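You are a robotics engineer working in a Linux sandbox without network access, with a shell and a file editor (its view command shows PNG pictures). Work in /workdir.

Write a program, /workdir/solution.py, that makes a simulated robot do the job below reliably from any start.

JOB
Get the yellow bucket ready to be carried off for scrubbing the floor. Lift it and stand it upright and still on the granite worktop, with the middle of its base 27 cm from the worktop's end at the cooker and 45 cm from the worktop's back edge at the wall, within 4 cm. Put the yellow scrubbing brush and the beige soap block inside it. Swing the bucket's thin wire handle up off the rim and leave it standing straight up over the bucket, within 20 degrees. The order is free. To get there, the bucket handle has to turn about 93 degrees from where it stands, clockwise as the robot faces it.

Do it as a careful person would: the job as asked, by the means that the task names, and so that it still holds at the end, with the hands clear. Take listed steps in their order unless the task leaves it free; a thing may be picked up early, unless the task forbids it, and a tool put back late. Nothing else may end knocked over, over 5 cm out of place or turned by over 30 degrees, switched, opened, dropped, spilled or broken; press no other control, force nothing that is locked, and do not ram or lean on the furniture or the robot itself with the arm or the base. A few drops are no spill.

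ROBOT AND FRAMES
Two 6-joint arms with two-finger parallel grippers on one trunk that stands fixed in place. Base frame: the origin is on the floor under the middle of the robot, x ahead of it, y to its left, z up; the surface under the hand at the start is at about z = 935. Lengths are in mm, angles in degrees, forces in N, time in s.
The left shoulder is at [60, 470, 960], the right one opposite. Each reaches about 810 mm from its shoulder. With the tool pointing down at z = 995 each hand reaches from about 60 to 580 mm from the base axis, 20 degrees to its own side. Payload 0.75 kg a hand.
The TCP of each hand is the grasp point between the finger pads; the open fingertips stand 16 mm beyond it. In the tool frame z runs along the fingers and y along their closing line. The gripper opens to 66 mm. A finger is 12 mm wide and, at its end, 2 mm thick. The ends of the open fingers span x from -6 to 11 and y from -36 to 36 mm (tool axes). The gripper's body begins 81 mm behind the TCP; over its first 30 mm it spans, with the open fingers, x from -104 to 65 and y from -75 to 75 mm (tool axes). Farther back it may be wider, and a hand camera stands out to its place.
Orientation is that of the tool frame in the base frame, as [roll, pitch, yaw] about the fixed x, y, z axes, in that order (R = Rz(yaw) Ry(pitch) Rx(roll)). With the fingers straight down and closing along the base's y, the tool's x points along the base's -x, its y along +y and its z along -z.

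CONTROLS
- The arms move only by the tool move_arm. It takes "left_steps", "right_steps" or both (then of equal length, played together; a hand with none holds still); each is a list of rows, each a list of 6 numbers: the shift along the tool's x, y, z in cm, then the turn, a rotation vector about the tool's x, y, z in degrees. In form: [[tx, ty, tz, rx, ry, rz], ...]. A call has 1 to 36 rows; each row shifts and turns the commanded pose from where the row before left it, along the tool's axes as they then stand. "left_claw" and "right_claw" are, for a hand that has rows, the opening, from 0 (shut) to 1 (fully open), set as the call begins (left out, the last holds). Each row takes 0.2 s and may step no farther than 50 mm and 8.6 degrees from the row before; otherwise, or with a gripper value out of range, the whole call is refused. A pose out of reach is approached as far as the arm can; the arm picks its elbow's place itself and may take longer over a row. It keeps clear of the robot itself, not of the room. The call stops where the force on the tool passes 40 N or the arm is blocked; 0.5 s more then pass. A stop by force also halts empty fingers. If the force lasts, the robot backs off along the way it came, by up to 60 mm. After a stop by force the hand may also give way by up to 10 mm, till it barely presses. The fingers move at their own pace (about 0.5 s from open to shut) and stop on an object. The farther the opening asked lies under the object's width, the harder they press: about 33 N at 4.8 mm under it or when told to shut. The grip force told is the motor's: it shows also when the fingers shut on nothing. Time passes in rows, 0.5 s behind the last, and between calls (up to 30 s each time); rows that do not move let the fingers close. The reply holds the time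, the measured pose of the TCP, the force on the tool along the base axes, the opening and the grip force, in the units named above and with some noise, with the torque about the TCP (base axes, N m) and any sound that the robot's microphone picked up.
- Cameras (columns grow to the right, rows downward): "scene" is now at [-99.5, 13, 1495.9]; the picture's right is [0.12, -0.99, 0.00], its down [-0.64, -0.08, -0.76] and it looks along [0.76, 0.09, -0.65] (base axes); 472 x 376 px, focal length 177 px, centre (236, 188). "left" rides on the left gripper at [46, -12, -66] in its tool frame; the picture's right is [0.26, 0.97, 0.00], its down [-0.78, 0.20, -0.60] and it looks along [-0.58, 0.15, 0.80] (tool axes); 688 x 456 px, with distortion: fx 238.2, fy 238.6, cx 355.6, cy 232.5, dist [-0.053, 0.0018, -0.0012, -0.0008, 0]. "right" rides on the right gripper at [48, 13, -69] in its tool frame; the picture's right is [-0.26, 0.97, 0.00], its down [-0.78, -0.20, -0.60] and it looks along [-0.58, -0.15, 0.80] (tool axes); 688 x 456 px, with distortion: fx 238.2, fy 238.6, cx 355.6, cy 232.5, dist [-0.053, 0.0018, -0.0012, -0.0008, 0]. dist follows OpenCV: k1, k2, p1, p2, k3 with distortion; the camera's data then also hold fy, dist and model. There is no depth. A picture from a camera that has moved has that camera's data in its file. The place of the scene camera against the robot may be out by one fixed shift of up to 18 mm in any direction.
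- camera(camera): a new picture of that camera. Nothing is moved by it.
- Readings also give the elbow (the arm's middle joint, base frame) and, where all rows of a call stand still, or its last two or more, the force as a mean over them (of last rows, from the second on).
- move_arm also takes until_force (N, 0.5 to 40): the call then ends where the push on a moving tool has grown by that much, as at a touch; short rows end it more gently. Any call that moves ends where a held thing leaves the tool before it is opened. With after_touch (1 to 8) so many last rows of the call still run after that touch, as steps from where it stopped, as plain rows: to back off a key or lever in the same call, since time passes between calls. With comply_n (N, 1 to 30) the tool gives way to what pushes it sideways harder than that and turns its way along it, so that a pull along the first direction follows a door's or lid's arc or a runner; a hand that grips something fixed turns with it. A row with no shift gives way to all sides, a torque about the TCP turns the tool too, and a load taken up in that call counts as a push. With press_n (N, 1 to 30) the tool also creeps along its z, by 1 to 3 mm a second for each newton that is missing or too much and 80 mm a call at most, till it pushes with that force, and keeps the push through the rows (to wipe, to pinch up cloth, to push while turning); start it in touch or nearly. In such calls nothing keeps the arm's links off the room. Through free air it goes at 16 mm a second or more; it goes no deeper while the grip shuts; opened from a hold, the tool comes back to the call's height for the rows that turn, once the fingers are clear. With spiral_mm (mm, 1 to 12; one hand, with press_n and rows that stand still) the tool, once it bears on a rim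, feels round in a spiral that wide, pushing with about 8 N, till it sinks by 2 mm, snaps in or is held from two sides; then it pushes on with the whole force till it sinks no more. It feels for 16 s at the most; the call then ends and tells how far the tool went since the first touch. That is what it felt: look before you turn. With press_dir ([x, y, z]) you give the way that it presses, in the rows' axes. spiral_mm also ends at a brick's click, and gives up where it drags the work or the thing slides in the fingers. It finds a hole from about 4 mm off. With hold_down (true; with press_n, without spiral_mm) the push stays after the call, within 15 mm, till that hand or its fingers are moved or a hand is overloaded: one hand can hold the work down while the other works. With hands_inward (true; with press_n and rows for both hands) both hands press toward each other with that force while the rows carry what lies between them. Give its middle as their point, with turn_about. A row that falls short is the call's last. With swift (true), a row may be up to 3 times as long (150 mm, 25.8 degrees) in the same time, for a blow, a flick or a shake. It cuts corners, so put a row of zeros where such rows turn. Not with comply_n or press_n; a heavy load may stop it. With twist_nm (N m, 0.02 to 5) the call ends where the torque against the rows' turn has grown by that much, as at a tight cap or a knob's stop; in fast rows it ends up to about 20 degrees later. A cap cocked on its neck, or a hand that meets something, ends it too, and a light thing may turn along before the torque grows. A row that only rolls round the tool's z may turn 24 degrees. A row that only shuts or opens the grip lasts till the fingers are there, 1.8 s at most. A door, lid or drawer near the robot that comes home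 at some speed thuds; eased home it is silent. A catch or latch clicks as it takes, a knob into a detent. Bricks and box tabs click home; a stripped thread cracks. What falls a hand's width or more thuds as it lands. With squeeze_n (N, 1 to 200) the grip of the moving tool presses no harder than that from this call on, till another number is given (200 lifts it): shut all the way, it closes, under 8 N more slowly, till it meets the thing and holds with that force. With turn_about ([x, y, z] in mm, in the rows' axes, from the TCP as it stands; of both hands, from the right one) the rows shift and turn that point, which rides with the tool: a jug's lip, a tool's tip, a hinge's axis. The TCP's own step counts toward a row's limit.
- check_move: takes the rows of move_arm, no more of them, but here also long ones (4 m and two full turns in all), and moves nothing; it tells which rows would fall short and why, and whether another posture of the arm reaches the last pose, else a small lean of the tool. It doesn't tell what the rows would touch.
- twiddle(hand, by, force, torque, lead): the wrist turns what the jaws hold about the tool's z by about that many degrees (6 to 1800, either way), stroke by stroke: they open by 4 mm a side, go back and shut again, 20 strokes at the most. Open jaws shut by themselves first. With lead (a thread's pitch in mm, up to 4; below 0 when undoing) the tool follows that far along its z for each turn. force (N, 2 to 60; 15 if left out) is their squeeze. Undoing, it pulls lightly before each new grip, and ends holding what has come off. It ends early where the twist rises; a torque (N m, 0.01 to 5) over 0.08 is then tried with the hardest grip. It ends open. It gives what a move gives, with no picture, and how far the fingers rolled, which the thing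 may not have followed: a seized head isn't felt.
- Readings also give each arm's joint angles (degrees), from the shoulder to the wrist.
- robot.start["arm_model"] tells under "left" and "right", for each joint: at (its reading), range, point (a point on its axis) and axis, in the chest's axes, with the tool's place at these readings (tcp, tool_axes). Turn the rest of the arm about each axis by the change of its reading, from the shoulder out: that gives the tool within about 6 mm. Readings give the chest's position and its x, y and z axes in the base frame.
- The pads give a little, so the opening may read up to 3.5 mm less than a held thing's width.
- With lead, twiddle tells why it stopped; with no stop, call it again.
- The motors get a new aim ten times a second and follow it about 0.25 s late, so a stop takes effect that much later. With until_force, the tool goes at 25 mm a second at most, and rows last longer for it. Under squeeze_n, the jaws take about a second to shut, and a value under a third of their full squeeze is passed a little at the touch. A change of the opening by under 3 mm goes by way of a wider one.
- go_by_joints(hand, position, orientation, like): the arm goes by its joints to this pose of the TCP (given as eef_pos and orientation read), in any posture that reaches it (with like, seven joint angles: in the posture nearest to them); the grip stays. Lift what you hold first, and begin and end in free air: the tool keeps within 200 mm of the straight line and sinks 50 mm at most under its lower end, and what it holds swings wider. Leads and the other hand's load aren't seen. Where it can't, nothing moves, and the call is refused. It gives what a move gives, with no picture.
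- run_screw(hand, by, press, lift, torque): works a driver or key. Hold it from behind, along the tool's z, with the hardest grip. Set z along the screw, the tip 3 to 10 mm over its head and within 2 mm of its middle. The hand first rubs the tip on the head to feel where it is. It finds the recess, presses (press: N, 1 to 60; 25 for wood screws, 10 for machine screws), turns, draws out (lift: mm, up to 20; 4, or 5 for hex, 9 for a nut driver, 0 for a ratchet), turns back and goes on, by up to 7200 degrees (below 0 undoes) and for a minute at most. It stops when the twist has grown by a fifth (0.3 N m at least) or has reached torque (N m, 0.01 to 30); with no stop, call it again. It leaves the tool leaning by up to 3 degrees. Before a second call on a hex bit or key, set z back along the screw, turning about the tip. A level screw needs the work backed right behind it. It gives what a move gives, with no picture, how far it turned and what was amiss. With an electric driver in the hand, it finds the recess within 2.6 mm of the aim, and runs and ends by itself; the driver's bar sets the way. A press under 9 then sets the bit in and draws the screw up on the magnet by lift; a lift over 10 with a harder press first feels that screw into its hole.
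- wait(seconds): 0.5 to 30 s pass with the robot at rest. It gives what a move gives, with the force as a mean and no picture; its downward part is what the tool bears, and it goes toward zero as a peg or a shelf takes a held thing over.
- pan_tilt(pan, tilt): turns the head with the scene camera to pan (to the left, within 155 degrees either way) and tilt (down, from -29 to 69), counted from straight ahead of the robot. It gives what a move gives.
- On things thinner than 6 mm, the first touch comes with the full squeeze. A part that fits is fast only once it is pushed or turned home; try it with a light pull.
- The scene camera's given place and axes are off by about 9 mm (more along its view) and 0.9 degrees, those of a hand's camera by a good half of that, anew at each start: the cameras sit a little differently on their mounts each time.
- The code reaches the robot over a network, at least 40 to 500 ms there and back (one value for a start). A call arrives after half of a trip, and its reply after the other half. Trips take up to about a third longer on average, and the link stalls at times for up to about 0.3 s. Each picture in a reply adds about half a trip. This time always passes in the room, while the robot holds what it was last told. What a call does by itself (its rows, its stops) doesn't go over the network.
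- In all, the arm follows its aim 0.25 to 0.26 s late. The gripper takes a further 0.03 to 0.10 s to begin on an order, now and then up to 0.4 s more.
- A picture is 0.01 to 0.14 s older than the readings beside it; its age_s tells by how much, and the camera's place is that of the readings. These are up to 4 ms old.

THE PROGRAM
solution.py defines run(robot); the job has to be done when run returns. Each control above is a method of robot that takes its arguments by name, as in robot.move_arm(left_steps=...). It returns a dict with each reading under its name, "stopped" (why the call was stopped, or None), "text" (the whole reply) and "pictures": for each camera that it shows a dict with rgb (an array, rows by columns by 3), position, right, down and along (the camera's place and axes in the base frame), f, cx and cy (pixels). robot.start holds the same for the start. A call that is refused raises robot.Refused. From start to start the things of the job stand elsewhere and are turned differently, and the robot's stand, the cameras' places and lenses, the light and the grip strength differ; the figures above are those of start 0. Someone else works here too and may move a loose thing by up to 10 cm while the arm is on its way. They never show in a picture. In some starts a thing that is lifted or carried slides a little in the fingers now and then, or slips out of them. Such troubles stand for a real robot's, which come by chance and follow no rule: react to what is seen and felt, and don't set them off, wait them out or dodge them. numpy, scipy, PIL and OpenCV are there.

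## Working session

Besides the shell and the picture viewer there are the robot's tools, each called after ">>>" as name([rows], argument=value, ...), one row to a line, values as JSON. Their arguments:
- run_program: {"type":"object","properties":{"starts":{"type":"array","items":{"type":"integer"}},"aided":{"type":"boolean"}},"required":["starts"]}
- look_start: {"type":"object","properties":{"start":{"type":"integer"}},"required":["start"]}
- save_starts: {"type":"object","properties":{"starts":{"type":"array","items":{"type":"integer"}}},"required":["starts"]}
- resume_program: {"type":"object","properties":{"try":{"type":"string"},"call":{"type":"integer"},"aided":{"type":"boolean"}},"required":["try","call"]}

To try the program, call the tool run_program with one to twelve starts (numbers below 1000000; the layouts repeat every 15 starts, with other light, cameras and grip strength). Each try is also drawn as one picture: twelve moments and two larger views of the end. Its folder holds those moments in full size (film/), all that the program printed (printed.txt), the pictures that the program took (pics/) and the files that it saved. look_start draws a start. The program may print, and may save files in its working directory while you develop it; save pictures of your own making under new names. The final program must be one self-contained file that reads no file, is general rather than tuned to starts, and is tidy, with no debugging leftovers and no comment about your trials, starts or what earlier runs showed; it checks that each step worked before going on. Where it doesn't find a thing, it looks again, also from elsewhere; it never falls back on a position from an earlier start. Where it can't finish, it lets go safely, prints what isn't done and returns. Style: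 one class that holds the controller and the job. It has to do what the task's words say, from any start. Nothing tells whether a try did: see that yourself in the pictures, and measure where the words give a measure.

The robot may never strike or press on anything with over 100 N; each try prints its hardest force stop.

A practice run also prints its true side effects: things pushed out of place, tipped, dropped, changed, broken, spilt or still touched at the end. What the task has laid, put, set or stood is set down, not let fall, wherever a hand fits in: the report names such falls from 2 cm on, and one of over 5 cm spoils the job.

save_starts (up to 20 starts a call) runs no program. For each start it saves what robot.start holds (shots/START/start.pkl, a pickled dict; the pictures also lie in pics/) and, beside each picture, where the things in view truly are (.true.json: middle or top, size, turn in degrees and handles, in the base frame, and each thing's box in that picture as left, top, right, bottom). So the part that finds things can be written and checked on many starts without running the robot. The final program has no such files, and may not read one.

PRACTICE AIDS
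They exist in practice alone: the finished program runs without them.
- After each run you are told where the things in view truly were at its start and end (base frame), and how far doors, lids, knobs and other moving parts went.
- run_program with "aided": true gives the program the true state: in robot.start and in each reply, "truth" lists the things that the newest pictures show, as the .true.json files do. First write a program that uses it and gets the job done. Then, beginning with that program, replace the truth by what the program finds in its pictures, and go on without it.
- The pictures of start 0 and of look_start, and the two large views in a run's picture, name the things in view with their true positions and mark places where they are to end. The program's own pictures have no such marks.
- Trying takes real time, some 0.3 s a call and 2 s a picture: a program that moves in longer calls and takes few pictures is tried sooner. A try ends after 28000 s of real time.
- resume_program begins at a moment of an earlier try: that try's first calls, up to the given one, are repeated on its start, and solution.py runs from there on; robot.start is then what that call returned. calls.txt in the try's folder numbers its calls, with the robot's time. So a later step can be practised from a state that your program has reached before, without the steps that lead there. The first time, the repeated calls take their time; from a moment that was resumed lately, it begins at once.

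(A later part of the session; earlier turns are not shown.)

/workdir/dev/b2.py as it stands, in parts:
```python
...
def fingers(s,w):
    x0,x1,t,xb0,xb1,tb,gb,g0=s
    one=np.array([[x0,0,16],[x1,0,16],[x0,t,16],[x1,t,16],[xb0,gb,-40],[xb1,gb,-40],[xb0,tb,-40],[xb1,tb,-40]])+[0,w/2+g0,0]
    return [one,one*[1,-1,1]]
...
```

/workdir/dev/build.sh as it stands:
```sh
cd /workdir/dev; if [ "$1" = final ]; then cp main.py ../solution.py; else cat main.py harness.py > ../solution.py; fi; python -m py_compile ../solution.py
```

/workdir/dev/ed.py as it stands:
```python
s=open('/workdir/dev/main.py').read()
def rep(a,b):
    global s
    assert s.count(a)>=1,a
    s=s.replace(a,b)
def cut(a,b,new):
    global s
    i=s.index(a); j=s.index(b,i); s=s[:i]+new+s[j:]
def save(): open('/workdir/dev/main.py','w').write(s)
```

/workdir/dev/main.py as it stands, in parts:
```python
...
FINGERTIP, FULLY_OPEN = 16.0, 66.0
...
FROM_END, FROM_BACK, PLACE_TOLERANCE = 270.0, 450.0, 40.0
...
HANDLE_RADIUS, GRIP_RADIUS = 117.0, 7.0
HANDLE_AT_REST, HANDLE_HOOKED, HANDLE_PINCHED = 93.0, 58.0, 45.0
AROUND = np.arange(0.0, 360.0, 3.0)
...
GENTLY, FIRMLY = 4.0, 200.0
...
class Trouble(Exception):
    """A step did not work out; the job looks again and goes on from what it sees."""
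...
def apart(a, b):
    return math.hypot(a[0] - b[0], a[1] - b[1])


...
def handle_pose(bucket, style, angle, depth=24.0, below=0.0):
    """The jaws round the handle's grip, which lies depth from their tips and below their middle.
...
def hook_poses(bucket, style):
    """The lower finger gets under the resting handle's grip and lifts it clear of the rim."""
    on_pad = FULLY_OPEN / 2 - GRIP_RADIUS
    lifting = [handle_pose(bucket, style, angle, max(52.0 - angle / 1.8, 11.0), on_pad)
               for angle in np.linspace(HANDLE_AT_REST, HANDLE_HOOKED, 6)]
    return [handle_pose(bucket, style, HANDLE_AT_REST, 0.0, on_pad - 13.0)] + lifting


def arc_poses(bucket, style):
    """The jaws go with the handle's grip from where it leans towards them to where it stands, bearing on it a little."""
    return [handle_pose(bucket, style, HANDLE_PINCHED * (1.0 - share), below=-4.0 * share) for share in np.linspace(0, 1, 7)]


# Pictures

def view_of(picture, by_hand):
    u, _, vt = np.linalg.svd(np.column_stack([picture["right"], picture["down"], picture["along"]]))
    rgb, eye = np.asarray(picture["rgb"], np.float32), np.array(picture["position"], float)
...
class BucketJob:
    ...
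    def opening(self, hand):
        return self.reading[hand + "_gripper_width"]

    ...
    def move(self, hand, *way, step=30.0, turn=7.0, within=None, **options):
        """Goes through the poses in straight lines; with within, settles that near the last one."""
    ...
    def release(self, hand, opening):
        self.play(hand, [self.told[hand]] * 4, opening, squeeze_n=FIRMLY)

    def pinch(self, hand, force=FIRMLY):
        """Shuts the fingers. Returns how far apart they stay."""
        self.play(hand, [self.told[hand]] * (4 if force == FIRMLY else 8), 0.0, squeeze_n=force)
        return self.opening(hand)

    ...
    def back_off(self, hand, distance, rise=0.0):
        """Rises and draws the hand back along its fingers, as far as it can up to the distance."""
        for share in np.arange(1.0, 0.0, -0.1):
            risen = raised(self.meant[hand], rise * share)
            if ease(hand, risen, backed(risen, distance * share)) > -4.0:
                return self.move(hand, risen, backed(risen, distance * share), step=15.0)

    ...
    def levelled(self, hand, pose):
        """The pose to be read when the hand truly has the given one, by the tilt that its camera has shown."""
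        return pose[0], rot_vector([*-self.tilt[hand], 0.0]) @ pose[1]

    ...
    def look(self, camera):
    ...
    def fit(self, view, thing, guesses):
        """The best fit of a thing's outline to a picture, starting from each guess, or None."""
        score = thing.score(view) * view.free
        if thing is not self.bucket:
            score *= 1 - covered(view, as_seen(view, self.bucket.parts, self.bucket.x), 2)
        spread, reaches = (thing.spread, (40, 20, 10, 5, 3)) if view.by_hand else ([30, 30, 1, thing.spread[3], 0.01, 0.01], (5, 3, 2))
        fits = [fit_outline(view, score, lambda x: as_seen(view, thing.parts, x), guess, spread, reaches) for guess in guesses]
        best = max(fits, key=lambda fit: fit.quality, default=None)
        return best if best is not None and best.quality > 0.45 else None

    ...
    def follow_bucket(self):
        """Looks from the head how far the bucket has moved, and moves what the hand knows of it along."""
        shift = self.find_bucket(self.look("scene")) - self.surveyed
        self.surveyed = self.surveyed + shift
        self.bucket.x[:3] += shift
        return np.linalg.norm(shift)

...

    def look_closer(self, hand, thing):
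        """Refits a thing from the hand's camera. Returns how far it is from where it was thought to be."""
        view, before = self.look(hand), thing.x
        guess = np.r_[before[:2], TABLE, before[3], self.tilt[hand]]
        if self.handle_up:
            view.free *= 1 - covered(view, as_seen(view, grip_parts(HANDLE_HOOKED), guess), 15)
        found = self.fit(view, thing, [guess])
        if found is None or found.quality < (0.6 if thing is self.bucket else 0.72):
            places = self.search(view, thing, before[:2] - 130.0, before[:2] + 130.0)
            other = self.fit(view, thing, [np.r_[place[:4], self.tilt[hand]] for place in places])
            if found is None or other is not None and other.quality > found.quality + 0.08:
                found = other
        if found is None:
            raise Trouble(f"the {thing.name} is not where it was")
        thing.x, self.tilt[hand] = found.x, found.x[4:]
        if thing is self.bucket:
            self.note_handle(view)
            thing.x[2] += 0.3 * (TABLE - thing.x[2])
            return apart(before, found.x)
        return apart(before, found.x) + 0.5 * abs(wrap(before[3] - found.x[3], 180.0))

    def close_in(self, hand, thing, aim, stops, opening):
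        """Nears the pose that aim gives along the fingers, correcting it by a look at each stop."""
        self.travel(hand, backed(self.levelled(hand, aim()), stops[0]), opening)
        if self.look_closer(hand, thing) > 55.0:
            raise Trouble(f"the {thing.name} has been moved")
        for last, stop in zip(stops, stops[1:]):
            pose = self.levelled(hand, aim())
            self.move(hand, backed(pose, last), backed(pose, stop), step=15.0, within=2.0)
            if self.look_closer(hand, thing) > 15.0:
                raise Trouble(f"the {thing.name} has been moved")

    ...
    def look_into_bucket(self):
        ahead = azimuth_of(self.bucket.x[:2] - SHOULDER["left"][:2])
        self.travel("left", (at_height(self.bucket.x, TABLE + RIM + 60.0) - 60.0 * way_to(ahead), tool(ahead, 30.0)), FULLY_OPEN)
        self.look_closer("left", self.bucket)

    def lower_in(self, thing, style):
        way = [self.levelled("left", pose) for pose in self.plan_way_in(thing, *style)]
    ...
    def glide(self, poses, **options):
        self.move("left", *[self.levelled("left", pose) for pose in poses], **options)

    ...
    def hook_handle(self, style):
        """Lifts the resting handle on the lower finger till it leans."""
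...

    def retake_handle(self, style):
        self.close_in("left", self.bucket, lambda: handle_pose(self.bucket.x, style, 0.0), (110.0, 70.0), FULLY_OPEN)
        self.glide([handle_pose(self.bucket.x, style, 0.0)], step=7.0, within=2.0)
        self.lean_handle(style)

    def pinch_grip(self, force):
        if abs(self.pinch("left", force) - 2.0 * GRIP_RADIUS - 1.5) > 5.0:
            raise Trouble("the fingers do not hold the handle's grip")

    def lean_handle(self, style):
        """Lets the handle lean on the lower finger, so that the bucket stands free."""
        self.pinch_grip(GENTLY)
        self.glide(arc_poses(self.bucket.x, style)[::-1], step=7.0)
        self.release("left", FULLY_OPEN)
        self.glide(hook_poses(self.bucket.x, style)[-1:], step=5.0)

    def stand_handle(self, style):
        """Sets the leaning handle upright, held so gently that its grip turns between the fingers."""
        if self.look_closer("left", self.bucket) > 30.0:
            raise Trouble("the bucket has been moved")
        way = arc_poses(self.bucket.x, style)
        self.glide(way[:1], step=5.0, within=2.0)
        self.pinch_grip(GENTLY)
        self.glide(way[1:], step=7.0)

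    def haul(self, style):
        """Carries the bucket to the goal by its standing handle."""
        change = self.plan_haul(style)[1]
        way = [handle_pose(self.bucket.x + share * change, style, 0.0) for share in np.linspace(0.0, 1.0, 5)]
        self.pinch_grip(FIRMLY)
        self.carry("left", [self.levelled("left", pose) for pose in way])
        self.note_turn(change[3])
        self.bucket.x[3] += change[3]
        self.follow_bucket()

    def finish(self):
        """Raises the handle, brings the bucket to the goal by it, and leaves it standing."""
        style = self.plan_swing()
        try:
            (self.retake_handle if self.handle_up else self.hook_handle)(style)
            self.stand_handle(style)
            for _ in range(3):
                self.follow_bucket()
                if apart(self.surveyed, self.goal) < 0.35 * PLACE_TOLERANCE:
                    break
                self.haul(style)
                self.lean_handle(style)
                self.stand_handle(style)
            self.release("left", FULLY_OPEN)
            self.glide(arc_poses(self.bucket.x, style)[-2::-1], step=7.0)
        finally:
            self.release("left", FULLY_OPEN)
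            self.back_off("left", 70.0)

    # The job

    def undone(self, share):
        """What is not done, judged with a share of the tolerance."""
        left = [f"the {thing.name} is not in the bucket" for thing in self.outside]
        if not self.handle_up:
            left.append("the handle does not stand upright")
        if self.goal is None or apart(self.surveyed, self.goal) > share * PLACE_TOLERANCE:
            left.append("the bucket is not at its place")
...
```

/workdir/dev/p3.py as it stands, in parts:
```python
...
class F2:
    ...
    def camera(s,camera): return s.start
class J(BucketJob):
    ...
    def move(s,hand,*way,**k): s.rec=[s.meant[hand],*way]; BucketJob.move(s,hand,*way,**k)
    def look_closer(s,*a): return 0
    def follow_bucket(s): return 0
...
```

View /tmp/m.png

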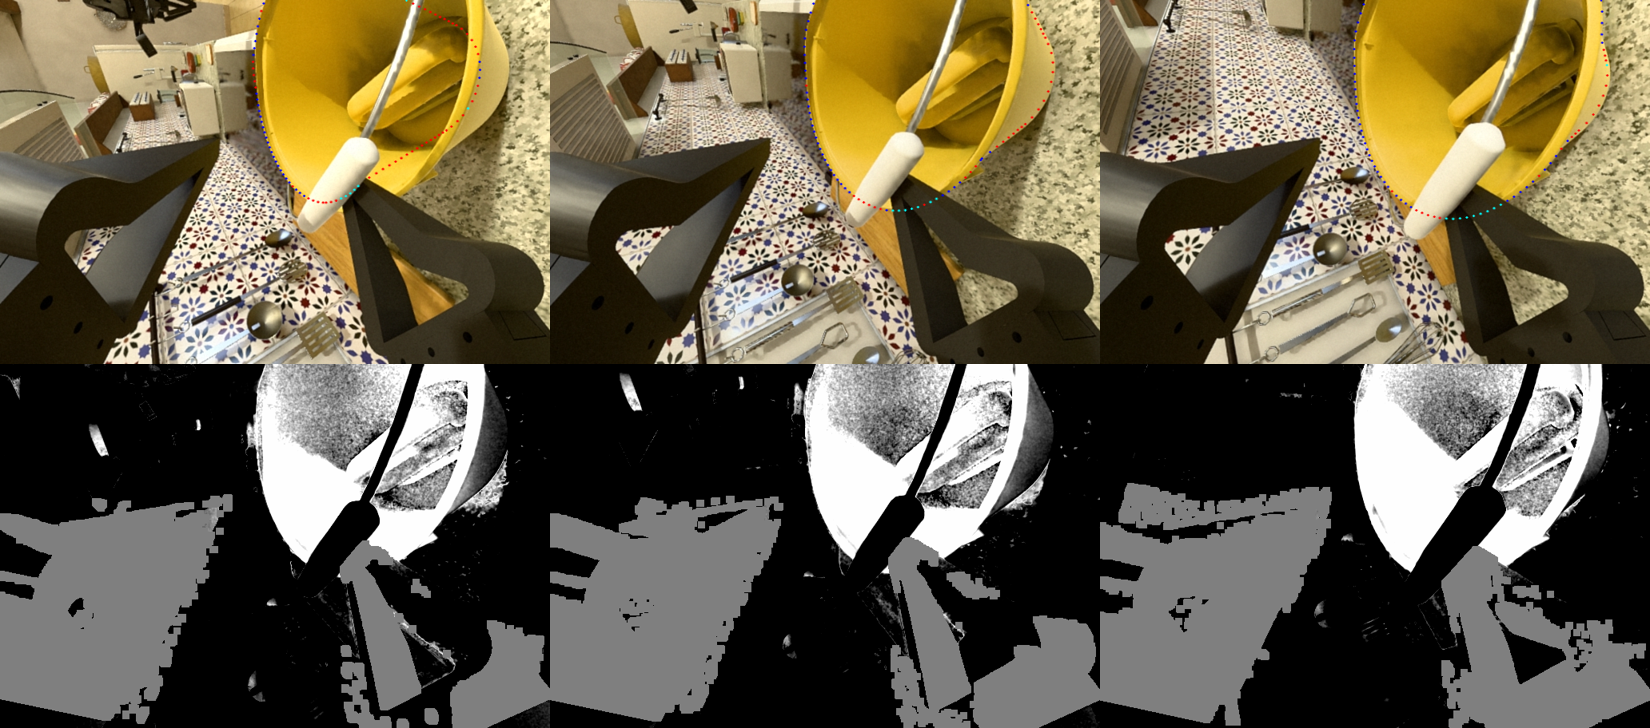

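```bash
cd /workdir/dev; cp main.py main_v4.py; cat > e1.py <<'E'
exec(open('ed.py').read())
rep('''HANDLE_AT_REST, HANDLE_HOOKED, HANDLE_PINCHED = 93.0, 58.0, 45.0''','''HANDLE_AT_REST, HANDLE_HOOKED, HANDLE_PINCHED, HANDLE_SET = 93.0, 58.0, 45.0, -3.0''')
cut('def arc_poses','# Pictures','''def arc_poses(bucket, style):
    """The jaws go with the handle's grip from where it leans towards them to where it stands, bearing on it a little.

    They end just past upright, since the grip rolls deeper between them on the way."""
    angles = np.linspace(HANDLE_PINCHED, HANDLE_SET, 7)
    return [handle_pose(bucket, style, angle, below=below) for angle, below in zip(angles, np.linspace(0.0, -4.0, 7))]


''')
rep('''        return best if best is not None and best.quality > 0.45 else None''','''        enough = 0.38 if view.by_hand and thing is self.bucket else 0.45
        return best if best is not None and best.quality > enough else None''')
cut('    def look_closer','        view, before = self.look(hand)','''    def look_closer(self, hand, thing, all_round=False):
        """Refits a thing from the hand's camera. Returns how far it is from where it was thought to be."""
''')
rep('''        if found is None or found.quality < (0.6 if thing is self.bucket else 0.72):''','''        if all_round and (found is None or found.quality < 0.6):''')
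rep('''other.quality > found.quality + 0.08:''','''other.quality > found.quality + 0.15:''')
rep('''        if self.look_closer(hand, thing) > 55.0:''','''        if self.look_closer(hand, thing, all_round=True) > 55.0:''')
rep('''        self.look_closer("left", self.bucket)

''','''        self.look_closer("left", self.bucket, all_round=True)

''')
cut('    def retake_handle','    def haul','''    def retake_handle(self, style):
        """Brings the open jaws round the grip of the standing handle."""
        self.close_in("left", self.bucket, lambda: hook_poses(self.bucket.x, style)[-1], (60.0, 0.0), FULLY_OPEN)
        self.glide(arc_poses(self.bucket.x, style), step=10.0, within=2.0)

    def holds_grip(self):
        return 4.0 < self.opening("left") < 2.0 * GRIP_RADIUS + 6.0

    def pinch_grip(self, force):
        self.pinch("left", force)
        if not self.holds_grip():
            raise Trouble("the fingers do not hold the handle's grip")

    def swing(self, way):
        """Takes the handle along an arc, held so gently that its grip turns between the fingers.

        That narrows the opening, which can end a call as if the grip were lost; the move is then taken up again."""
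        self.pinch_grip(GENTLY)
        for part in (way[1:4], way[4:]):
            try:
                self.glide(part, step=7.0)
            except Trouble:
                if not self.holds_grip():
                    raise
                self.glide(part[-1:], step=7.0)

    def lean_handle(self, style):
        """Lets the handle lean on the lower finger, so that the bucket stands free."""
        self.swing(arc_poses(self.bucket.x, style)[::-1])
        self.release("left", FULLY_OPEN)
        self.glide(hook_poses(self.bucket.x, style)[-1:], step=5.0)

    def stand_handle(self, style):
        """Sets the leaning handle upright."""
        if self.look_closer("left", self.bucket) > 30.0:
            raise Trouble("the bucket has been moved")
        way = arc_poses(self.bucket.x, style)
        self.glide(way[:1], step=5.0, within=2.0)
        self.swing(way)

    def leave_handle(self, style):
        """Opens the jaws and draws them away down the rest of the handle's arc, so that they cannot drag it."""
        self.release("left", FULLY_OPEN)
        p, axes = self.meant["left"]
        way = [self.levelled("left", pose) for pose in arc_poses(self.bucket.x, style)]
        at = int(np.argmin([abs(other[2, 2] - axes[2, 2]) for _, other in way]))
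        turn = axes @ way[at][1].T
        self.move("left", *[(p + turn @ (q - way[at][0]), turn @ other) for q, other in way[at::-1]], step=7.0)
        self.back_off("left", 70.0)

''')
cut('''            (self.retake_handle if''','    # The job','''            if self.handle_up:
                self.retake_handle(style)
            else:
                self.hook_handle(style)
                self.stand_handle(style)
            for _ in range(3):
                self.follow_bucket()
                if apart(self.surveyed, self.goal) < 0.35 * PLACE_TOLERANCE:
                    break
                self.haul(style)
                self.lean_handle(style)
                self.stand_handle(style)
        finally:
            self.leave_handle(style)

''')
save()
E
python e1.py; bash build.sh; python p3.py 2>&1 | tail -20
```

```text
Traceback (most recent call last):
  File "/workdir/dev/p3.py", line 31, in <module>
    j.w=th.width-2; j.out+=' '+th.name; j.stow(th); j.go_home()
                                        ~~~~~~^^^^
  File "<string>", line 996, in stow
  File "<string>", line 973, in look_into_bucket
TypeError: J.look_closer() got an unexpected keyword argument 'all_round'
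```

```bash
cd /workdir/dev; cat p3.py; sed -i 's/def look_closer(s,h,t)/def look_closer(s,h,t,all_round=False)/; s/def look_closer(s,\*a)/def look_closer(s,*a,**k)/' p3.py;  python p3.py 2>&1 | tail -20
```

```text
exec(open('dv2.py').read())
import time
class F2:
    def __init__(s,i): s.start=pickle.load(open(f'../shots/{i}/start.pkl','rb'))
    def camera(s,camera): return s.start
class J(BucketJob):
    def play(s,hand,aims,opening=None,**k): s.told[hand]=aims[-1]
    def settle(s,*a): pass
    def travel(s,hand,pose,opening=None):
        t=time.time(); s.rec=None; BucketJob.travel(s,hand,pose,opening)
        g=s.gaps(hand,s.rec,np.vstack([hand_points(66),*s.load])); s.out+=f" [{len(s.rec)} {g.min():.0f}/{min(g[0],g[-1]):.0f}]"; s.tmax=max(s.tmax,time.time()-t)
    def move(s,hand,*way,**k): s.rec=[s.meant[hand],*way]; BucketJob.move(s,hand,*way,**k)
    def look_closer(s,*a): return 0
    def follow_bucket(s): return 0
    def seek(s,thing): s.travel('left',s.lookout(thing.x[:2]))
    def pinch(s,hand,force=0): return s.w
    def opening(s,hand): return s.w
    def fit_grip(s): pass
for i in map(int,sys.argv[1:]) if sys.argv[1:] else range(15):
    j=J(F2(i)); j.w=66; j.tmax=0; j.look('scene'); j.survey(); spot=j.loading_spot(); j.out=f"{i}"
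    try:
        for k in range(4):
            hand,g,turn,way=j.plan_rim_carry(spot,j.rim_grasps(),4.0); H=j.handle_side()[0]; j.out+=f" {hand[0]}"
            j.travel(hand,backed(rim_pose(j.bucket.x,*g),90))
            place=j.bucket.x[:3]+way[-1][0]-rim_pose(j.bucket.x,g[0]+turn,*g[1:],DROOP)[0]
            j.votes=-(wrap(AROUND-H-turn)/6)**2; j.bucket.x[:3]=place; j.surveyed=place; j.bucket.x[3]=H+turn
            j.meant[hand]=way[-1]; j.back_off(hand,70,20); j.go_home()
            if j.is_staged(j.bucket.x,j.bucket.x[3],spot): break
        for th in list(j.outside):
            if th.x is None: j.out+=' UNSEEN'; j.outside.remove(th); continue
            j.w=th.width-2; j.out+=' '+th.name; j.stow(th); j.go_home()
        j.w=15; j.out+=f' finish {j.plan_swing()}'
        def fb(): j.surveyed=j.goal.copy(); j.bucket.x[:3]=j.goal
        st=j.plan_swing(); j.hook_handle(st); j.stand_handle(st); j.follow_bucket=fb; j.out+=f" {j.plan_haul(st)[0]:.0f},{j.plan_haul(st)[1][3]:.0f}"; j.haul(st); j.lean_handle(st); j.back_off('left',70); j.go_home()
    except Trouble as t: j.out+=f' TROUBLE {t}'
    print(j.out,f'{j.tmax:.1f}s')
0 r [30 28/28] [26 29/29] soap [20 43/43] [19 43/43] [7 49/49] [27 35/35] [23 57/57] brush [20 43/43] [17 36/36] [15 36/36] [23 26/26] [19 63/121] finish (0, -1) [12 49/65] 20,0 [15 15/15] 0.1s
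1 r [20 34/34] [28 33/33] soap [23 43/43] [17 43/43] [11 19/19] [35 19/19] [25 48/48] brush [23 43/43] [19 43/43] [6 52/52] [21 35/35] [21 65/122] finish (0, 1) [32 40/65] 26,0 [34 15/15] 0.1s
2 l [23 28/28] [26 29/29] soap [22 43/43] [18 43/43] [8 45/45] [27 35/35] [21 51/51] brush [22 43/43] [24 32/32] [27 21/22] [21 20/24] [19 54/119] finish (10, 1) [42 63/63] 19,-18 [36 14/14] 0.1s
3 r [26 34/34] [19 33/33] l [20 34/34] [29 33/33] soap [21 43/43] [18 43/43] [12 22/22] [35 19/19] [19 40/59] brush [21 43/43] [19 43/43] [9 44/44] [18 35/35] [19 66/122] finish (0, -1) [11 51/65] 13,0 [13 15/15] 0.1s
4 r [23 34/34] [21 33/33] l [19 39/43] [30 24/24] soap [21 43/43] [17 29/29] [11 29/29] [39 24/24] [19 38/57] brush [21 43/43] [21 43/43] [8 28/28] [25 35/35] [19 63/119] finish (0, -1) [11 50/65] 13,9 [12 15/15] 0.1s
5 l [28 34/34] [16 33/33] l [31 34/34] [16 33/33] soap [22 43/43] [17 43/43] [7 26/26] [36 19/19] [20 37/57] brush [22 43/43] [19 39/43] [14 52/52] [22 35/35] [20 62/125] finish (0, 1) [30 40/65] 27,0 [33 15/15] 0.1s
6 r [24 34/34] [27 33/33] soap [25 43/43] [20 43/43] [23 27/27] [38 35/35] [20 37/54] brush [25 43/43] [18 43/43] [16 46/46] [25 35/35] [20 61/114] finish (-10, -1) [14 52/63] 12,18 [22 14/14] 0.1s
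7 l [20 34/34] [34 33/33] soap [24 43/43] [19 43/43] [25 28/28] [35 35/35] [23 51/51] brush [24 43/43] [25 43/43] [12 52/52] [28 35/35] [20 59/119] finish (0, -1) [12 49/65] 30,0 [23 15/15] 0.1s
8 r [25 34/34] [25 33/33] l [21 34/34] [31 33/33] soap [21 43/43] [18 43/43] [35 33/33] [51 28/28] [23 57/57] brush [21 43/43] [18 36/43] [14 42/42] [24 35/35] [19 61/125] finish (0, -1) [11 49/65] 18,0 [20 15/15] 0.1s
9 r [26 28/28] [23 29/29] l [30 34/34] [18 33/33] soap [20 43/43] [17 43/43] [14 38/44] [33 26/26] [22 51/51] brush [20 43/43] [19 43/43] [8 41/41] [22 35/35] [19 58/109] finish (0, 1) [28 42/65] 18,0 [30 15/15] 0.1s
10 r [29 34/34] [33 20/20] soap [23 43/43] [17 43/43] [29 33/33] [36 26/26] [21 39/57] brush [23 43/43] [20 43/43] [9 49/49] [28 35/35] [21 66/122] finish (0, -1) [14 52/65] 19,0 [16 15/15] 0.1s
11 r [19 34/34] [26 33/33] soap [23 43/43] [19 43/43] [22 44/44] [30 29/29] [21 41/61] brush [23 43/43] [25 30/30] [21 30/30] [18 23/23] [20 65/114] finish (0, 1) [32 41/65] 21,0 [36 15/15] 0.1s
12 l [25 28/28] [24 29/29] l [29 43/43] [21 24/24] soap [25 43/43] [20 43/43] [7 49/49] [30 35/35] [23 51/51] brush [25 43/43] [22 38/43] [4 52/52] [26 35/35] [20 58/119] finish (0, 1) [33 37/65] 26,0 [32 15/15] 0.1s
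13 r [29 28/28] [28 29/29] soap [25 43/43] [18 43/43] [8 49/49] [28 35/35] [23 51/51] brush [25 43/43] [23 43/43] [17 52/52] [21 35/35] [20 56/119] finish (0, -1) [11 47/65] 19,0 [15 15/15] 0.1s
14 r [27 34/34] [25 33/33] l [18 38/43] [30 40/40] soap [22 43/43] [17 43/43] [15 14/14] [27 0/0] [20 36/53] brush [22 43/43] [19 43/43] [10 22/22] [37 31/34] [19 60/124] finish (0, -1) [11 48/65] 25,0 [23 15/15] 0.1s
```

>>> run_program(starts=[1,9,5,6,7,8], aided=true)

```text
start 1: the program ran to its end; ended at 867 s after 383 calls; force stops 0; side effects: none; picture: runs/017_start1/film.png
truly, at the start (base frame, mm): bucket middle [543.0, -84.0, 1055.0], turned -90.0 degrees; far worktop top [460.0, 170.0, 949.0], turned -90.0 degrees; scrubbing brush middle [543.0, 310.0, 991.0], turned -1.0 degrees; soap block middle [385.0, 255.0, 968.0], turned -176.0 degrees; bucket handle middle [437.0, -85.0, 1139.0], turned to 93.0 degrees (shut 93.0, open -93.0); front left burner knob middle [268.0, -473.0, 832.0], turned to 0.0 degrees (shut 0.0, open 180.0); back left burner knob middle [268.0, -545.0, 832.0], turned to 0.0 degrees (shut 0.0, open 180.0); oven dial middle [268.0, -340.0, 832.0], turned to 0.0 degrees (shut 0.0, open 240.0); cooker glass lid middle [492.0, -675.0, 940.0], turned to -0.0 degrees (shut 0.0, open 90.0); middle burner knob middle [268.0, -618.0, 832.0], turned to 0.0 degrees (shut 0.0, open 180.0); coffee cup middle [692.0, 636.0, 1196.0], turned 71.0 degrees
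truly, at the end (base frame, mm): bucket middle [444.0, 57.0, 1055.0], turned -113.0 degrees; far worktop top [460.0, 170.0, 949.0], turned -90.0 degrees; scrubbing brush middle [445.0, 56.0, 1032.0], turned -49.0 degrees; soap block middle [437.0, 57.0, 971.0], turned 132.0 degrees; bucket handle middle [434.0, 61.0, 1251.0], turned to 5.7 degrees (shut 93.0, open -93.0); front left burner knob middle [268.0, -473.0, 832.0], turned to 0.0 degrees (shut 0.0, open 180.0); back left burner knob middle [268.0, -545.0, 832.0], turned to 0.0 degrees (shut 0.0, open 180.0); cooker glass lid middle [492.0, -675.0, 940.0], turned to -0.0 degrees (shut 0.0, open 90.0); oven dial middle [268.0, -340.0, 832.0], turned to 0.0 degrees (shut 0.0, open 240.0); middle burner knob middle [268.0, -618.0, 832.0], turned to 0.0 degrees (shut 0.0, open 180.0); coffee cup middle [692.0, 636.0, 1196.0], turned 71.0 degrees
truly, parts that move: bucket handle turns from 93 (shut) to -93 (open) degrees: 93 at the start, -6.8 to 93 on the way, 5.7 at the end; front left burner knob turns from 0 (shut) to 180 (open) degrees: 0 at the start, 0 to 0 on the way, 0 at the end; back left burner knob turns from 0 (shut) to 180 (open) degrees: 0 at the start, 0 to 0 on the way, 0 at the end; oven dial turns from 0 (shut) to 240 (open) degrees: 0 at the start, 0 to 0 on the way, 0 at the end; cooker glass lid turns from 0 (shut) to 90 (open) degrees: -0 at the start, -0 to -0 on the way, -0 at the end; middle burner knob turns from 0 (shut) to 180 (open) degrees: 0 at the start, 0 to 0 on the way, 0 at the end; top green drawer slides from 0 (shut) to 390 (open) mm: 0 at the start, 0 to 0 on the way, 0 at the end
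Trying again: the fingers do not hold the handle's grip
Trying again: the fingers do not hold the handle's grip
Trying again: the fingers do not hold the handle's grip
Trying again: the bucket has been moved
The bucket stands ready.
 B[444,57,1055]y-113t0 S[437,57,971]y132t0 R[445,56,1032]y-49t0 H6

start 9: the program ran to its end; ended at 500 s after 262 calls; force stops 0; side effects: scrubbing brush was let fall 2 cm into its place; picture: runs/017_start9/film.png
truly, at the start (base frame, mm): bucket middle [464.0, -80.0, 1055.0], turned -8.0 degrees; far worktop top [510.0, 170.0, 949.0], turned -90.0 degrees; scrubbing brush middle [660.0, 317.0, 991.0], turned -172.0 degrees; soap block middle [441.0, 295.0, 968.0], turned -79.0 degrees; bucket handle middle [449.0, -185.0, 1139.0], turned to 93.0 degrees (shut 93.0, open -93.0); front left burner knob middle [318.0, -473.0, 832.0], turned to 0.0 degrees (shut 0.0, open 180.0); back left burner knob middle [318.0, -545.0, 832.0], turned to 0.0 degrees (shut 0.0, open 180.0); oven dial middle [318.0, -340.0, 832.0], turned to 0.0 degrees (shut 0.0, open 240.0); middle burner knob middle [318.0, -618.0, 832.0], turned to 0.0 degrees (shut 0.0, open 180.0); cooker glass lid middle [542.0, -675.0, 940.0], turned to -0.0 degrees (shut 0.0, open 90.0); oven light button middle [323.0, -750.0, 850.0], slid to -0.0 (shut 0.0, open 3.0)
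truly, at the end (base frame, mm): bucket middle [493.0, 51.0, 1055.0], turned -107.0 degrees; far worktop top [510.0, 170.0, 949.0], turned -90.0 degrees; scrubbing brush middle [493.0, 52.0, 1032.0], turned 143.0 degrees; soap block middle [493.0, 52.0, 971.0], turned -37.0 degrees; bucket handle middle [495.0, 50.0, 1251.0], turned to -1.2 degrees (shut 93.0, open -93.0); front left burner knob middle [318.0, -473.0, 832.0], turned to 0.0 degrees (shut 0.0, open 180.0); back left burner knob middle [318.0, -545.0, 832.0], turned to 0.0 degrees (shut 0.0, open 180.0); oven dial middle [318.0, -340.0, 832.0], turned to 0.0 degrees (shut 0.0, open 240.0); middle burner knob middle [318.0, -618.0, 832.0], turned to 0.0 degrees (shut 0.0, open 180.0); cooker glass lid middle [542.0, -675.0, 940.0], turned to -0.0 degrees (shut 0.0, open 90.0); oven light button middle [323.0, -750.0, 850.0], slid to -0.0 (shut 0.0, open 3.0)
truly, parts that move: bucket handle turns from 93 (shut) to -93 (open) degrees: 93 at the start, -4.6 to 93 on the way, -1.2 at the end; front left burner knob turns from 0 (shut) to 180 (open) degrees: 0 at the start, 0 to 0 on the way, 0 at the end; back left burner knob turns from 0 (shut) to 180 (open) degrees: 0 at the start, 0 to 0 on the way, 0 at the end; oven dial turns from 0 (shut) to 240 (open) degrees: 0 at the start, 0 to 0 on the way, 0 at the end; middle burner knob turns from 0 (shut) to 180 (open) degrees: 0 at the start, 0 to 0 on the way, 0 at the end; cooker glass lid turns from 0 (shut) to 90 (open) degrees: -0 at the start, -0 to -0 on the way, -0 at the end; oven light button slides from 0 (shut) to 3 (open) mm: -0 at the start, -0 to -0 on the way, -0 at the end; top green drawer slides from 0 (shut) to 390 (open) mm: 0 at the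 start, 0 to 0 on the way, 0 at the end
Trying again: the bucket has been moved
Trying again: the bucket has been moved
Trying again: the bucket has been moved
The bucket stands ready.
 B[493,51,1055]y-107t0 S[493,52,971]y-37t0 R[493,52,1032]y143t0 H-1

start 5: the program ran to its end; ended at 174 s after 101 calls; force stops 0; side effects: none; picture: runs/017_start5/film.png
truly, at the start (base frame, mm): bucket middle [487.0, -47.0, 1055.0], turned 7.0 degrees; far worktop top [510.0, 170.0, 949.0], turned -90.0 degrees; scrubbing brush middle [548.0, 410.0, 991.0], turned 62.0 degrees; soap block middle [406.0, 262.0, 968.0], turned 145.0 degrees; bucket handle middle [500.0, -152.0, 1139.0], turned to 93.0 degrees (shut 93.0, open -93.0); front left burner knob middle [318.0, -473.0, 832.0], turned to 0.0 degrees (shut 0.0, open 180.0); back left burner knob middle [318.0, -545.0, 832.0], turned to 0.0 degrees (shut 0.0, open 180.0); oven dial middle [318.0, -340.0, 832.0], turned to 0.0 degrees (shut 0.0, open 240.0); middle burner knob middle [318.0, -618.0, 832.0], turned to 0.0 degrees (shut 0.0, open 180.0); cooker glass lid middle [542.0, -675.0, 940.0], turned to -0.0 degrees (shut 0.0, open 90.0); oven light button middle [323.0, -750.0, 850.0], slid to -0.0 (shut 0.0, open 3.0)
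truly, at the end (base frame, mm): bucket middle [487.0, -47.0, 1055.0], turned 7.0 degrees; far worktop top [510.0, 170.0, 949.0], turned -90.0 degrees; scrubbing brush middle [548.0, 410.0, 991.0], turned 62.0 degrees; soap block middle [406.0, 262.0, 968.0], turned 145.0 degrees; bucket handle middle [500.0, -152.0, 1139.0], turned to 93.0 degrees (shut 93.0, open -93.0); front left burner knob middle [318.0, -473.0, 832.0], turned to 0.0 degrees (shut 0.0, open 180.0); back left burner knob middle [318.0, -545.0, 832.0], turned to 0.0 degrees (shut 0.0, open 180.0); oven dial middle [318.0, -340.0, 832.0], turned to 0.0 degrees (shut 0.0, open 240.0); middle burner knob middle [318.0, -618.0, 832.0], turned to 0.0 degrees (shut 0.0, open 180.0); cooker glass lid middle [542.0, -675.0, 940.0], turned to -0.0 degrees (shut 0.0, open 90.0); oven light button middle [323.0, -750.0, 850.0], slid to -0.0 (shut 0.0, open 3.0)
truly, parts that move: bucket handle turns from 93 (shut) to -93 (open) degrees: 93 at the start, 93 to 93 on the way, 93 at the end; front left burner knob turns from 0 (shut) to 180 (open) degrees: 0 at the start, 0 to 0 on the way, 0 at the end; back left burner knob turns from 0 (shut) to 180 (open) degrees: 0 at the start, 0 to 0 on the way, 0 at the end; oven dial turns from 0 (shut) to 240 (open) degrees: 0 at the start, 0 to 0 on the way, 0 at the end; middle burner knob turns from 0 (shut) to 180 (open) degrees: 0 at the start, 0 to 0 on the way, 0 at the end; cooker glass lid turns from 0 (shut) to 90 (open) degrees: -0 at the start, -0 to -0 on the way, -0 at the end; oven light button slides from 0 (shut) to 3 (open) mm: -0 at the start, -0 to -0 on the way, -0 at the end
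Trying again: the left hand cannot reach there
Trying again: the left hand cannot reach there
Trying again: the left hand cannot reach there
Trying again: the left hand cannot reach there
Trying again: the left hand cannot reach there
Trying again: the left hand cannot reach there
Trying again: the left hand cannot reach there
Trying again: the left hand cannot reach there
Trying again: the left hand cannot reach there
Trying again: the left hand cannot reach there
Trying again: the left hand cannot reach there
Trying again: the left hand cannot reach there
Trying again: the left hand cannot reach there
Trying again: the left hand cannot reach there
Trying again: the left hand cannot reach there
Trying again: the left hand cannot reach there
Trying again: the left hand cannot reach there
Trying again: the left hand cannot reach there
Trying again: the left hand cannot reach there
Trying again: the left hand cannot reach there
Trying again: the left hand cannot reach there
Trying again: the left hand cannot reach there
Trying again: the left hand cannot reach there
Trying again: the left hand cannot reach there
Not done: the soap is not in the bucket; the brush is not in the bucket; the handle does not stand upright; the bucket is not at its place
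 B[487,-47,1055]y7t0 S[406,262,968]y145t0 R[548,410,991]y62t0 H93

start 6: the program ran to its end; ended at 749 s after 362 calls; force stops 0; side effects: none; picture: runs/017_start6/film.png
truly, at the start (base frame, mm): bucket middle [502.0, -136.0, 1055.0], turned 80.0 degrees; far worktop top [460.0, 120.0, 949.0], turned -90.0 degrees; scrubbing brush middle [571.0, 310.0, 991.0], turned -116.0 degrees; soap block middle [419.0, 319.0, 968.0], turned -143.0 degrees; bucket handle middle [607.0, -154.0, 1139.0], turned to 93.0 degrees (shut 93.0, open -93.0); front left burner knob middle [268.0, -523.0, 832.0], turned to 0.0 degrees (shut 0.0, open 180.0); oven dial middle [268.0, -390.0, 832.0], turned to 0.0 degrees (shut 0.0, open 240.0); back left burner knob middle [268.0, -595.0, 832.0], turned to 0.0 degrees (shut 0.0, open 180.0); middle burner knob middle [268.0, -668.0, 832.0], turned to 0.0 degrees (shut 0.0, open 180.0); cooker glass lid middle [492.0, -725.0, 940.0], turned to -0.0 degrees (shut 0.0, open 90.0); coffee cup middle [692.0, 586.0, 1196.0], turned 71.0 degrees; coffee cup middle [691.0, 619.0, 1051.0], turned 7.0 degrees; microwave time dial middle [621.0, 763.0, 1119.0], turned to -0.0 degrees (shut 0.0, open 330.0)
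truly, at the end (base frame, mm): bucket middle [441.0, 13.0, 1055.0], turned -173.0 degrees; far worktop top [460.0, 120.0, 949.0], turned -90.0 degrees; scrubbing brush middle [443.0, 10.0, 1032.0], turned 149.0 degrees; soap block middle [441.0, 12.0, 971.0], turned -32.0 degrees; bucket handle middle [441.0, 13.0, 1251.0], turned to 0.2 degrees (shut 93.0, open -93.0); front left burner knob middle [268.0, -523.0, 832.0], turned to 0.0 degrees (shut 0.0, open 180.0); oven dial middle [268.0, -390.0, 832.0], turned to 0.0 degrees (shut 0.0, open 240.0); back left burner knob middle [268.0, -595.0, 832.0], turned to 0.0 degrees (shut 0.0, open 180.0); middle burner knob middle [268.0, -668.0, 832.0], turned to 0.0 degrees (shut 0.0, open 180.0); cooker glass lid middle [492.0, -725.0, 940.0], turned to -0.0 degrees (shut 0.0, open 90.0); coffee cup middle [692.0, 586.0, 1196.0], turned 71.0 degrees; coffee cup middle [691.0, 619.0, 1051.0], turned 7.0 degrees
truly, parts that move: bucket handle turns from 93 (shut) to -93 (open) degrees: 93 at the start, -3 to 93 on the way, 0.2 at the end; front left burner knob turns from 0 (shut) to 180 (open) degrees: 0 at the start, 0 to 0 on the way, 0 at the end; oven dial turns from 0 (shut) to 240 (open) degrees: 0 at the start, 0 to 0 on the way, 0 at the end; back left burner knob turns from 0 (shut) to 180 (open) degrees: 0 at the start, 0 to 0 on the way, 0 at the end; middle burner knob turns from 0 (shut) to 180 (open) degrees: 0 at the start, 0 to 0 on the way, 0 at the end; cooker glass lid turns from 0 (shut) to 90 (open) degrees: -0 at the start, -0 to -0 on the way, -0 at the end; microwave time dial turns from 0 (shut) to 330 (open) degrees: -0 at the start, -0 to -0 on the way, -0 at the end; microwave stop button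 slides from 0 (shut) to 3 (open) mm: -0 at the start, -0 to -0 on the way, -0 at the end
Trying again: stopped in row 1 (left hand): the held thing left the tool; the commanded pose is now the measured one
The bucket stands ready.
 B[441,13,1055]y-173t0 S[441,12,971]y-32t0 R[443,10,1032]y149t0 H0

start 7: the program ran to its end; ended at 830 s after 440 calls; force stops 0; side effects: none; picture: runs/017_start7/film.png
truly, at the start (base frame, mm): bucket middle [381.0, -35.0, 1055.0], turned 76.0 degrees; far worktop top [460.0, 220.0, 949.0], turned -90.0 degrees; scrubbing brush middle [505.0, 462.0, 991.0], turned 56.0 degrees; soap block middle [314.0, 333.0, 968.0], turned -60.0 degrees; back left burner knob middle [268.0, -495.0, 832.0], turned to 0.0 degrees (shut 0.0, open 180.0); cooker glass lid middle [492.0, -625.0, 940.0], turned to -0.0 degrees (shut 0.0, open 90.0); front left burner knob middle [268.0, -423.0, 832.0], turned to 0.0 degrees (shut 0.0, open 180.0); middle burner knob middle [268.0, -568.0, 832.0], turned to 0.0 degrees (shut 0.0, open 180.0); oven dial middle [268.0, -290.0, 832.0], turned to 0.0 degrees (shut 0.0, open 240.0); coffee cup middle [692.0, 686.0, 1196.0], turned 71.0 degrees
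truly, at the end (base frame, mm): bucket middle [455.0, 181.0, 1055.0], turned -170.0 degrees; scrubbing brush middle [455.0, 184.0, 1032.0], turned -23.0 degrees; soap block middle [449.0, 179.0, 971.0], turned 156.0 degrees; bucket handle middle [438.0, 286.0, 1139.0], turned to 93.0 degrees (shut 93.0, open -93.0); back left burner knob middle [268.0, -495.0, 832.0], turned to 0.0 degrees (shut 0.0, open 180.0); cooker glass lid middle [492.0, -625.0, 940.0], turned to -0.0 degrees (shut 0.0, open 90.0); front left burner knob middle [268.0, -423.0, 832.0], turned to 0.0 degrees (shut 0.0, open 180.0); middle burner knob middle [268.0, -568.0, 832.0], turned to 0.0 degrees (shut 0.0, open 180.0); oven dial middle [268.0, -290.0, 832.0], turned to 0.0 degrees (shut 0.0, open 240.0); coffee cup middle [692.0, 686.0, 1196.0], turned 71.0 degrees
truly, parts that move: back left burner knob turns from 0 (shut) to 180 (open) degrees: 0 at the start, 0 to 0 on the way, 0 at the end; cooker glass lid turns from 0 (shut) to 90 (open) degrees: -0 at the start, -0 to -0 on the way, -0 at the end; front left burner knob turns from 0 (shut) to 180 (open) degrees: 0 at the start, 0 to 0 on the way, 0 at the end; middle burner knob turns from 0 (shut) to 180 (open) degrees: 0 at the start, 0 to 0 on the way, 0 at the end; oven dial turns from 0 (shut) to 240 (open) degrees: 0 at the start, 0 to 0 on the way, 0 at the end; bucket handle turns from 93 (shut) to -93 (open) degrees: 93 at the start, -4.7 to 93 on the way, 93 at the end; top green drawer slides from 0 (shut) to 390 (open) mm: 0 at the start, 0 to 0 on the way, 0 at the end
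Trying again: the bucket has been moved
Looking again: an edge of the worktop is not to be seen
Looking again: an edge of the worktop is not to be seen
Trying again: the fingers do not hold the handle's grip
Trying again: the fingers do not hold the handle's grip
Trying again: the fingers do not hold the handle's grip
Trying again: the fingers do not hold the handle's grip
Trying again: the fingers do not hold the handle's grip
Trying again: the fingers do not hold the handle's grip
Trying again: the fingers do not hold the handle's grip
Trying again: the fingers do not hold the handle's grip
Trying again: the fingers do not hold the handle's grip
Trying again: the fingers do not hold the handle's grip
Trying again: the fingers do not hold the handle's grip
Trying again: the fingers do not hold the handle's grip
Trying again: the fingers do not hold the handle's grip
Trying again: the fingers do not hold the handle's grip
Trying again: the fingers do not hold the handle's grip
Trying again: the fingers do not hold the handle's grip
Trying again: the fingers do not hold the handle's grip
Trying again: the fingers do not hold the handle's grip
Trying again: the fingers do not hold the handle's grip
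Trying again: the fingers do not hold the handle's grip
Not done: the bucket is not at its place
 B[455,181,1055]y-170t0 S[449,179,971]y156t0 R[455,184,1032]y-23t0 H93

start 8: the program ran to its end; ended at 532 s after 239 calls; force stops 0; side effects: none; picture: runs/017_start8/film.png
truly, at the start (base frame, mm): bucket middle [490.0, -62.0, 1055.0], turned 75.0 degrees; far worktop top [510.0, 170.0, 949.0], turned -90.0 degrees; scrubbing brush middle [631.0, 372.0, 991.0], turned -77.0 degrees; soap block middle [429.0, 298.0, 968.0], turned 18.0 degrees; front left burner knob middle [318.0, -473.0, 832.0], turned to 0.0 degrees (shut 0.0, open 180.0); back left burner knob middle [318.0, -545.0, 832.0], turned to 0.0 degrees (shut 0.0, open 180.0); oven dial middle [318.0, -340.0, 832.0], turned to 0.0 degrees (shut 0.0, open 240.0); middle burner knob middle [318.0, -618.0, 832.0], turned to 0.0 degrees (shut 0.0, open 180.0); cooker glass lid middle [542.0, -675.0, 940.0], turned to -0.0 degrees (shut 0.0, open 90.0); oven light button middle [323.0, -750.0, 850.0], slid to -0.0 (shut 0.0, open 3.0)
truly, at the end (base frame, mm): bucket middle [491.0, 68.0, 1055.0], turned -159.0 degrees; far worktop top [510.0, 170.0, 949.0], turned -90.0 degrees; scrubbing brush middle [484.0, 61.0, 1032.0], turned -42.0 degrees; soap block middle [484.0, 78.0, 971.0], turned 139.0 degrees; bucket handle middle [491.0, 68.0, 1251.0], turned to -0.2 degrees (shut 93.0, open -93.0); front left burner knob middle [318.0, -473.0, 832.0], turned to 0.0 degrees (shut 0.0, open 180.0); back left burner knob middle [318.0, -545.0, 832.0], turned to 0.0 degrees (shut 0.0, open 180.0); oven dial middle [318.0, -340.0, 832.0], turned to 0.0 degrees (shut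 0.0, open 240.0); middle burner knob middle [318.0, -618.0, 832.0], turned to 0.0 degrees (shut 0.0, open 180.0); cooker glass lid middle [542.0, -675.0, 940.0], turned to -0.0 degrees (shut 0.0, open 90.0); oven light button middle [323.0, -750.0, 850.0], slid to -0.0 (shut 0.0, open 3.0)
truly, parts that move: front left burner knob turns from 0 (shut) to 180 (open) degrees: 0 at the start, 0 to 0 on the way, 0 at the end; back left burner knob turns from 0 (shut) to 180 (open) degrees: 0 at the start, 0 to 0 on the way, 0 at the end; oven dial turns from 0 (shut) to 240 (open) degrees: 0 at the start, 0 to 0 on the way, 0 at the end; middle burner knob turns from 0 (shut) to 180 (open) degrees: 0 at the start, 0 to 0 on the way, 0 at the end; cooker glass lid turns from 0 (shut) to 90 (open) degrees: -0 at the start, -0 to -0 on the way, -0 at the end; oven light button slides from 0 (shut) to 3 (open) mm: -0 at the start, -0 to -0 on the way, -0 at the end; bucket handle turns from 93 (shut) to -93 (open) degrees: 93 at the start, -4.1 to 93 on the way, -0.2 at the end; top green drawer slides from 0 (shut) to 390 (open) mm: 0 at the start, 0 to 0 on the way, 0 at the end
The bucket stands ready.
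 B[491,68,1055]y-159t0 S[484,78,971]y139t0 R[484,61,1032]y-42t0 H-0
```

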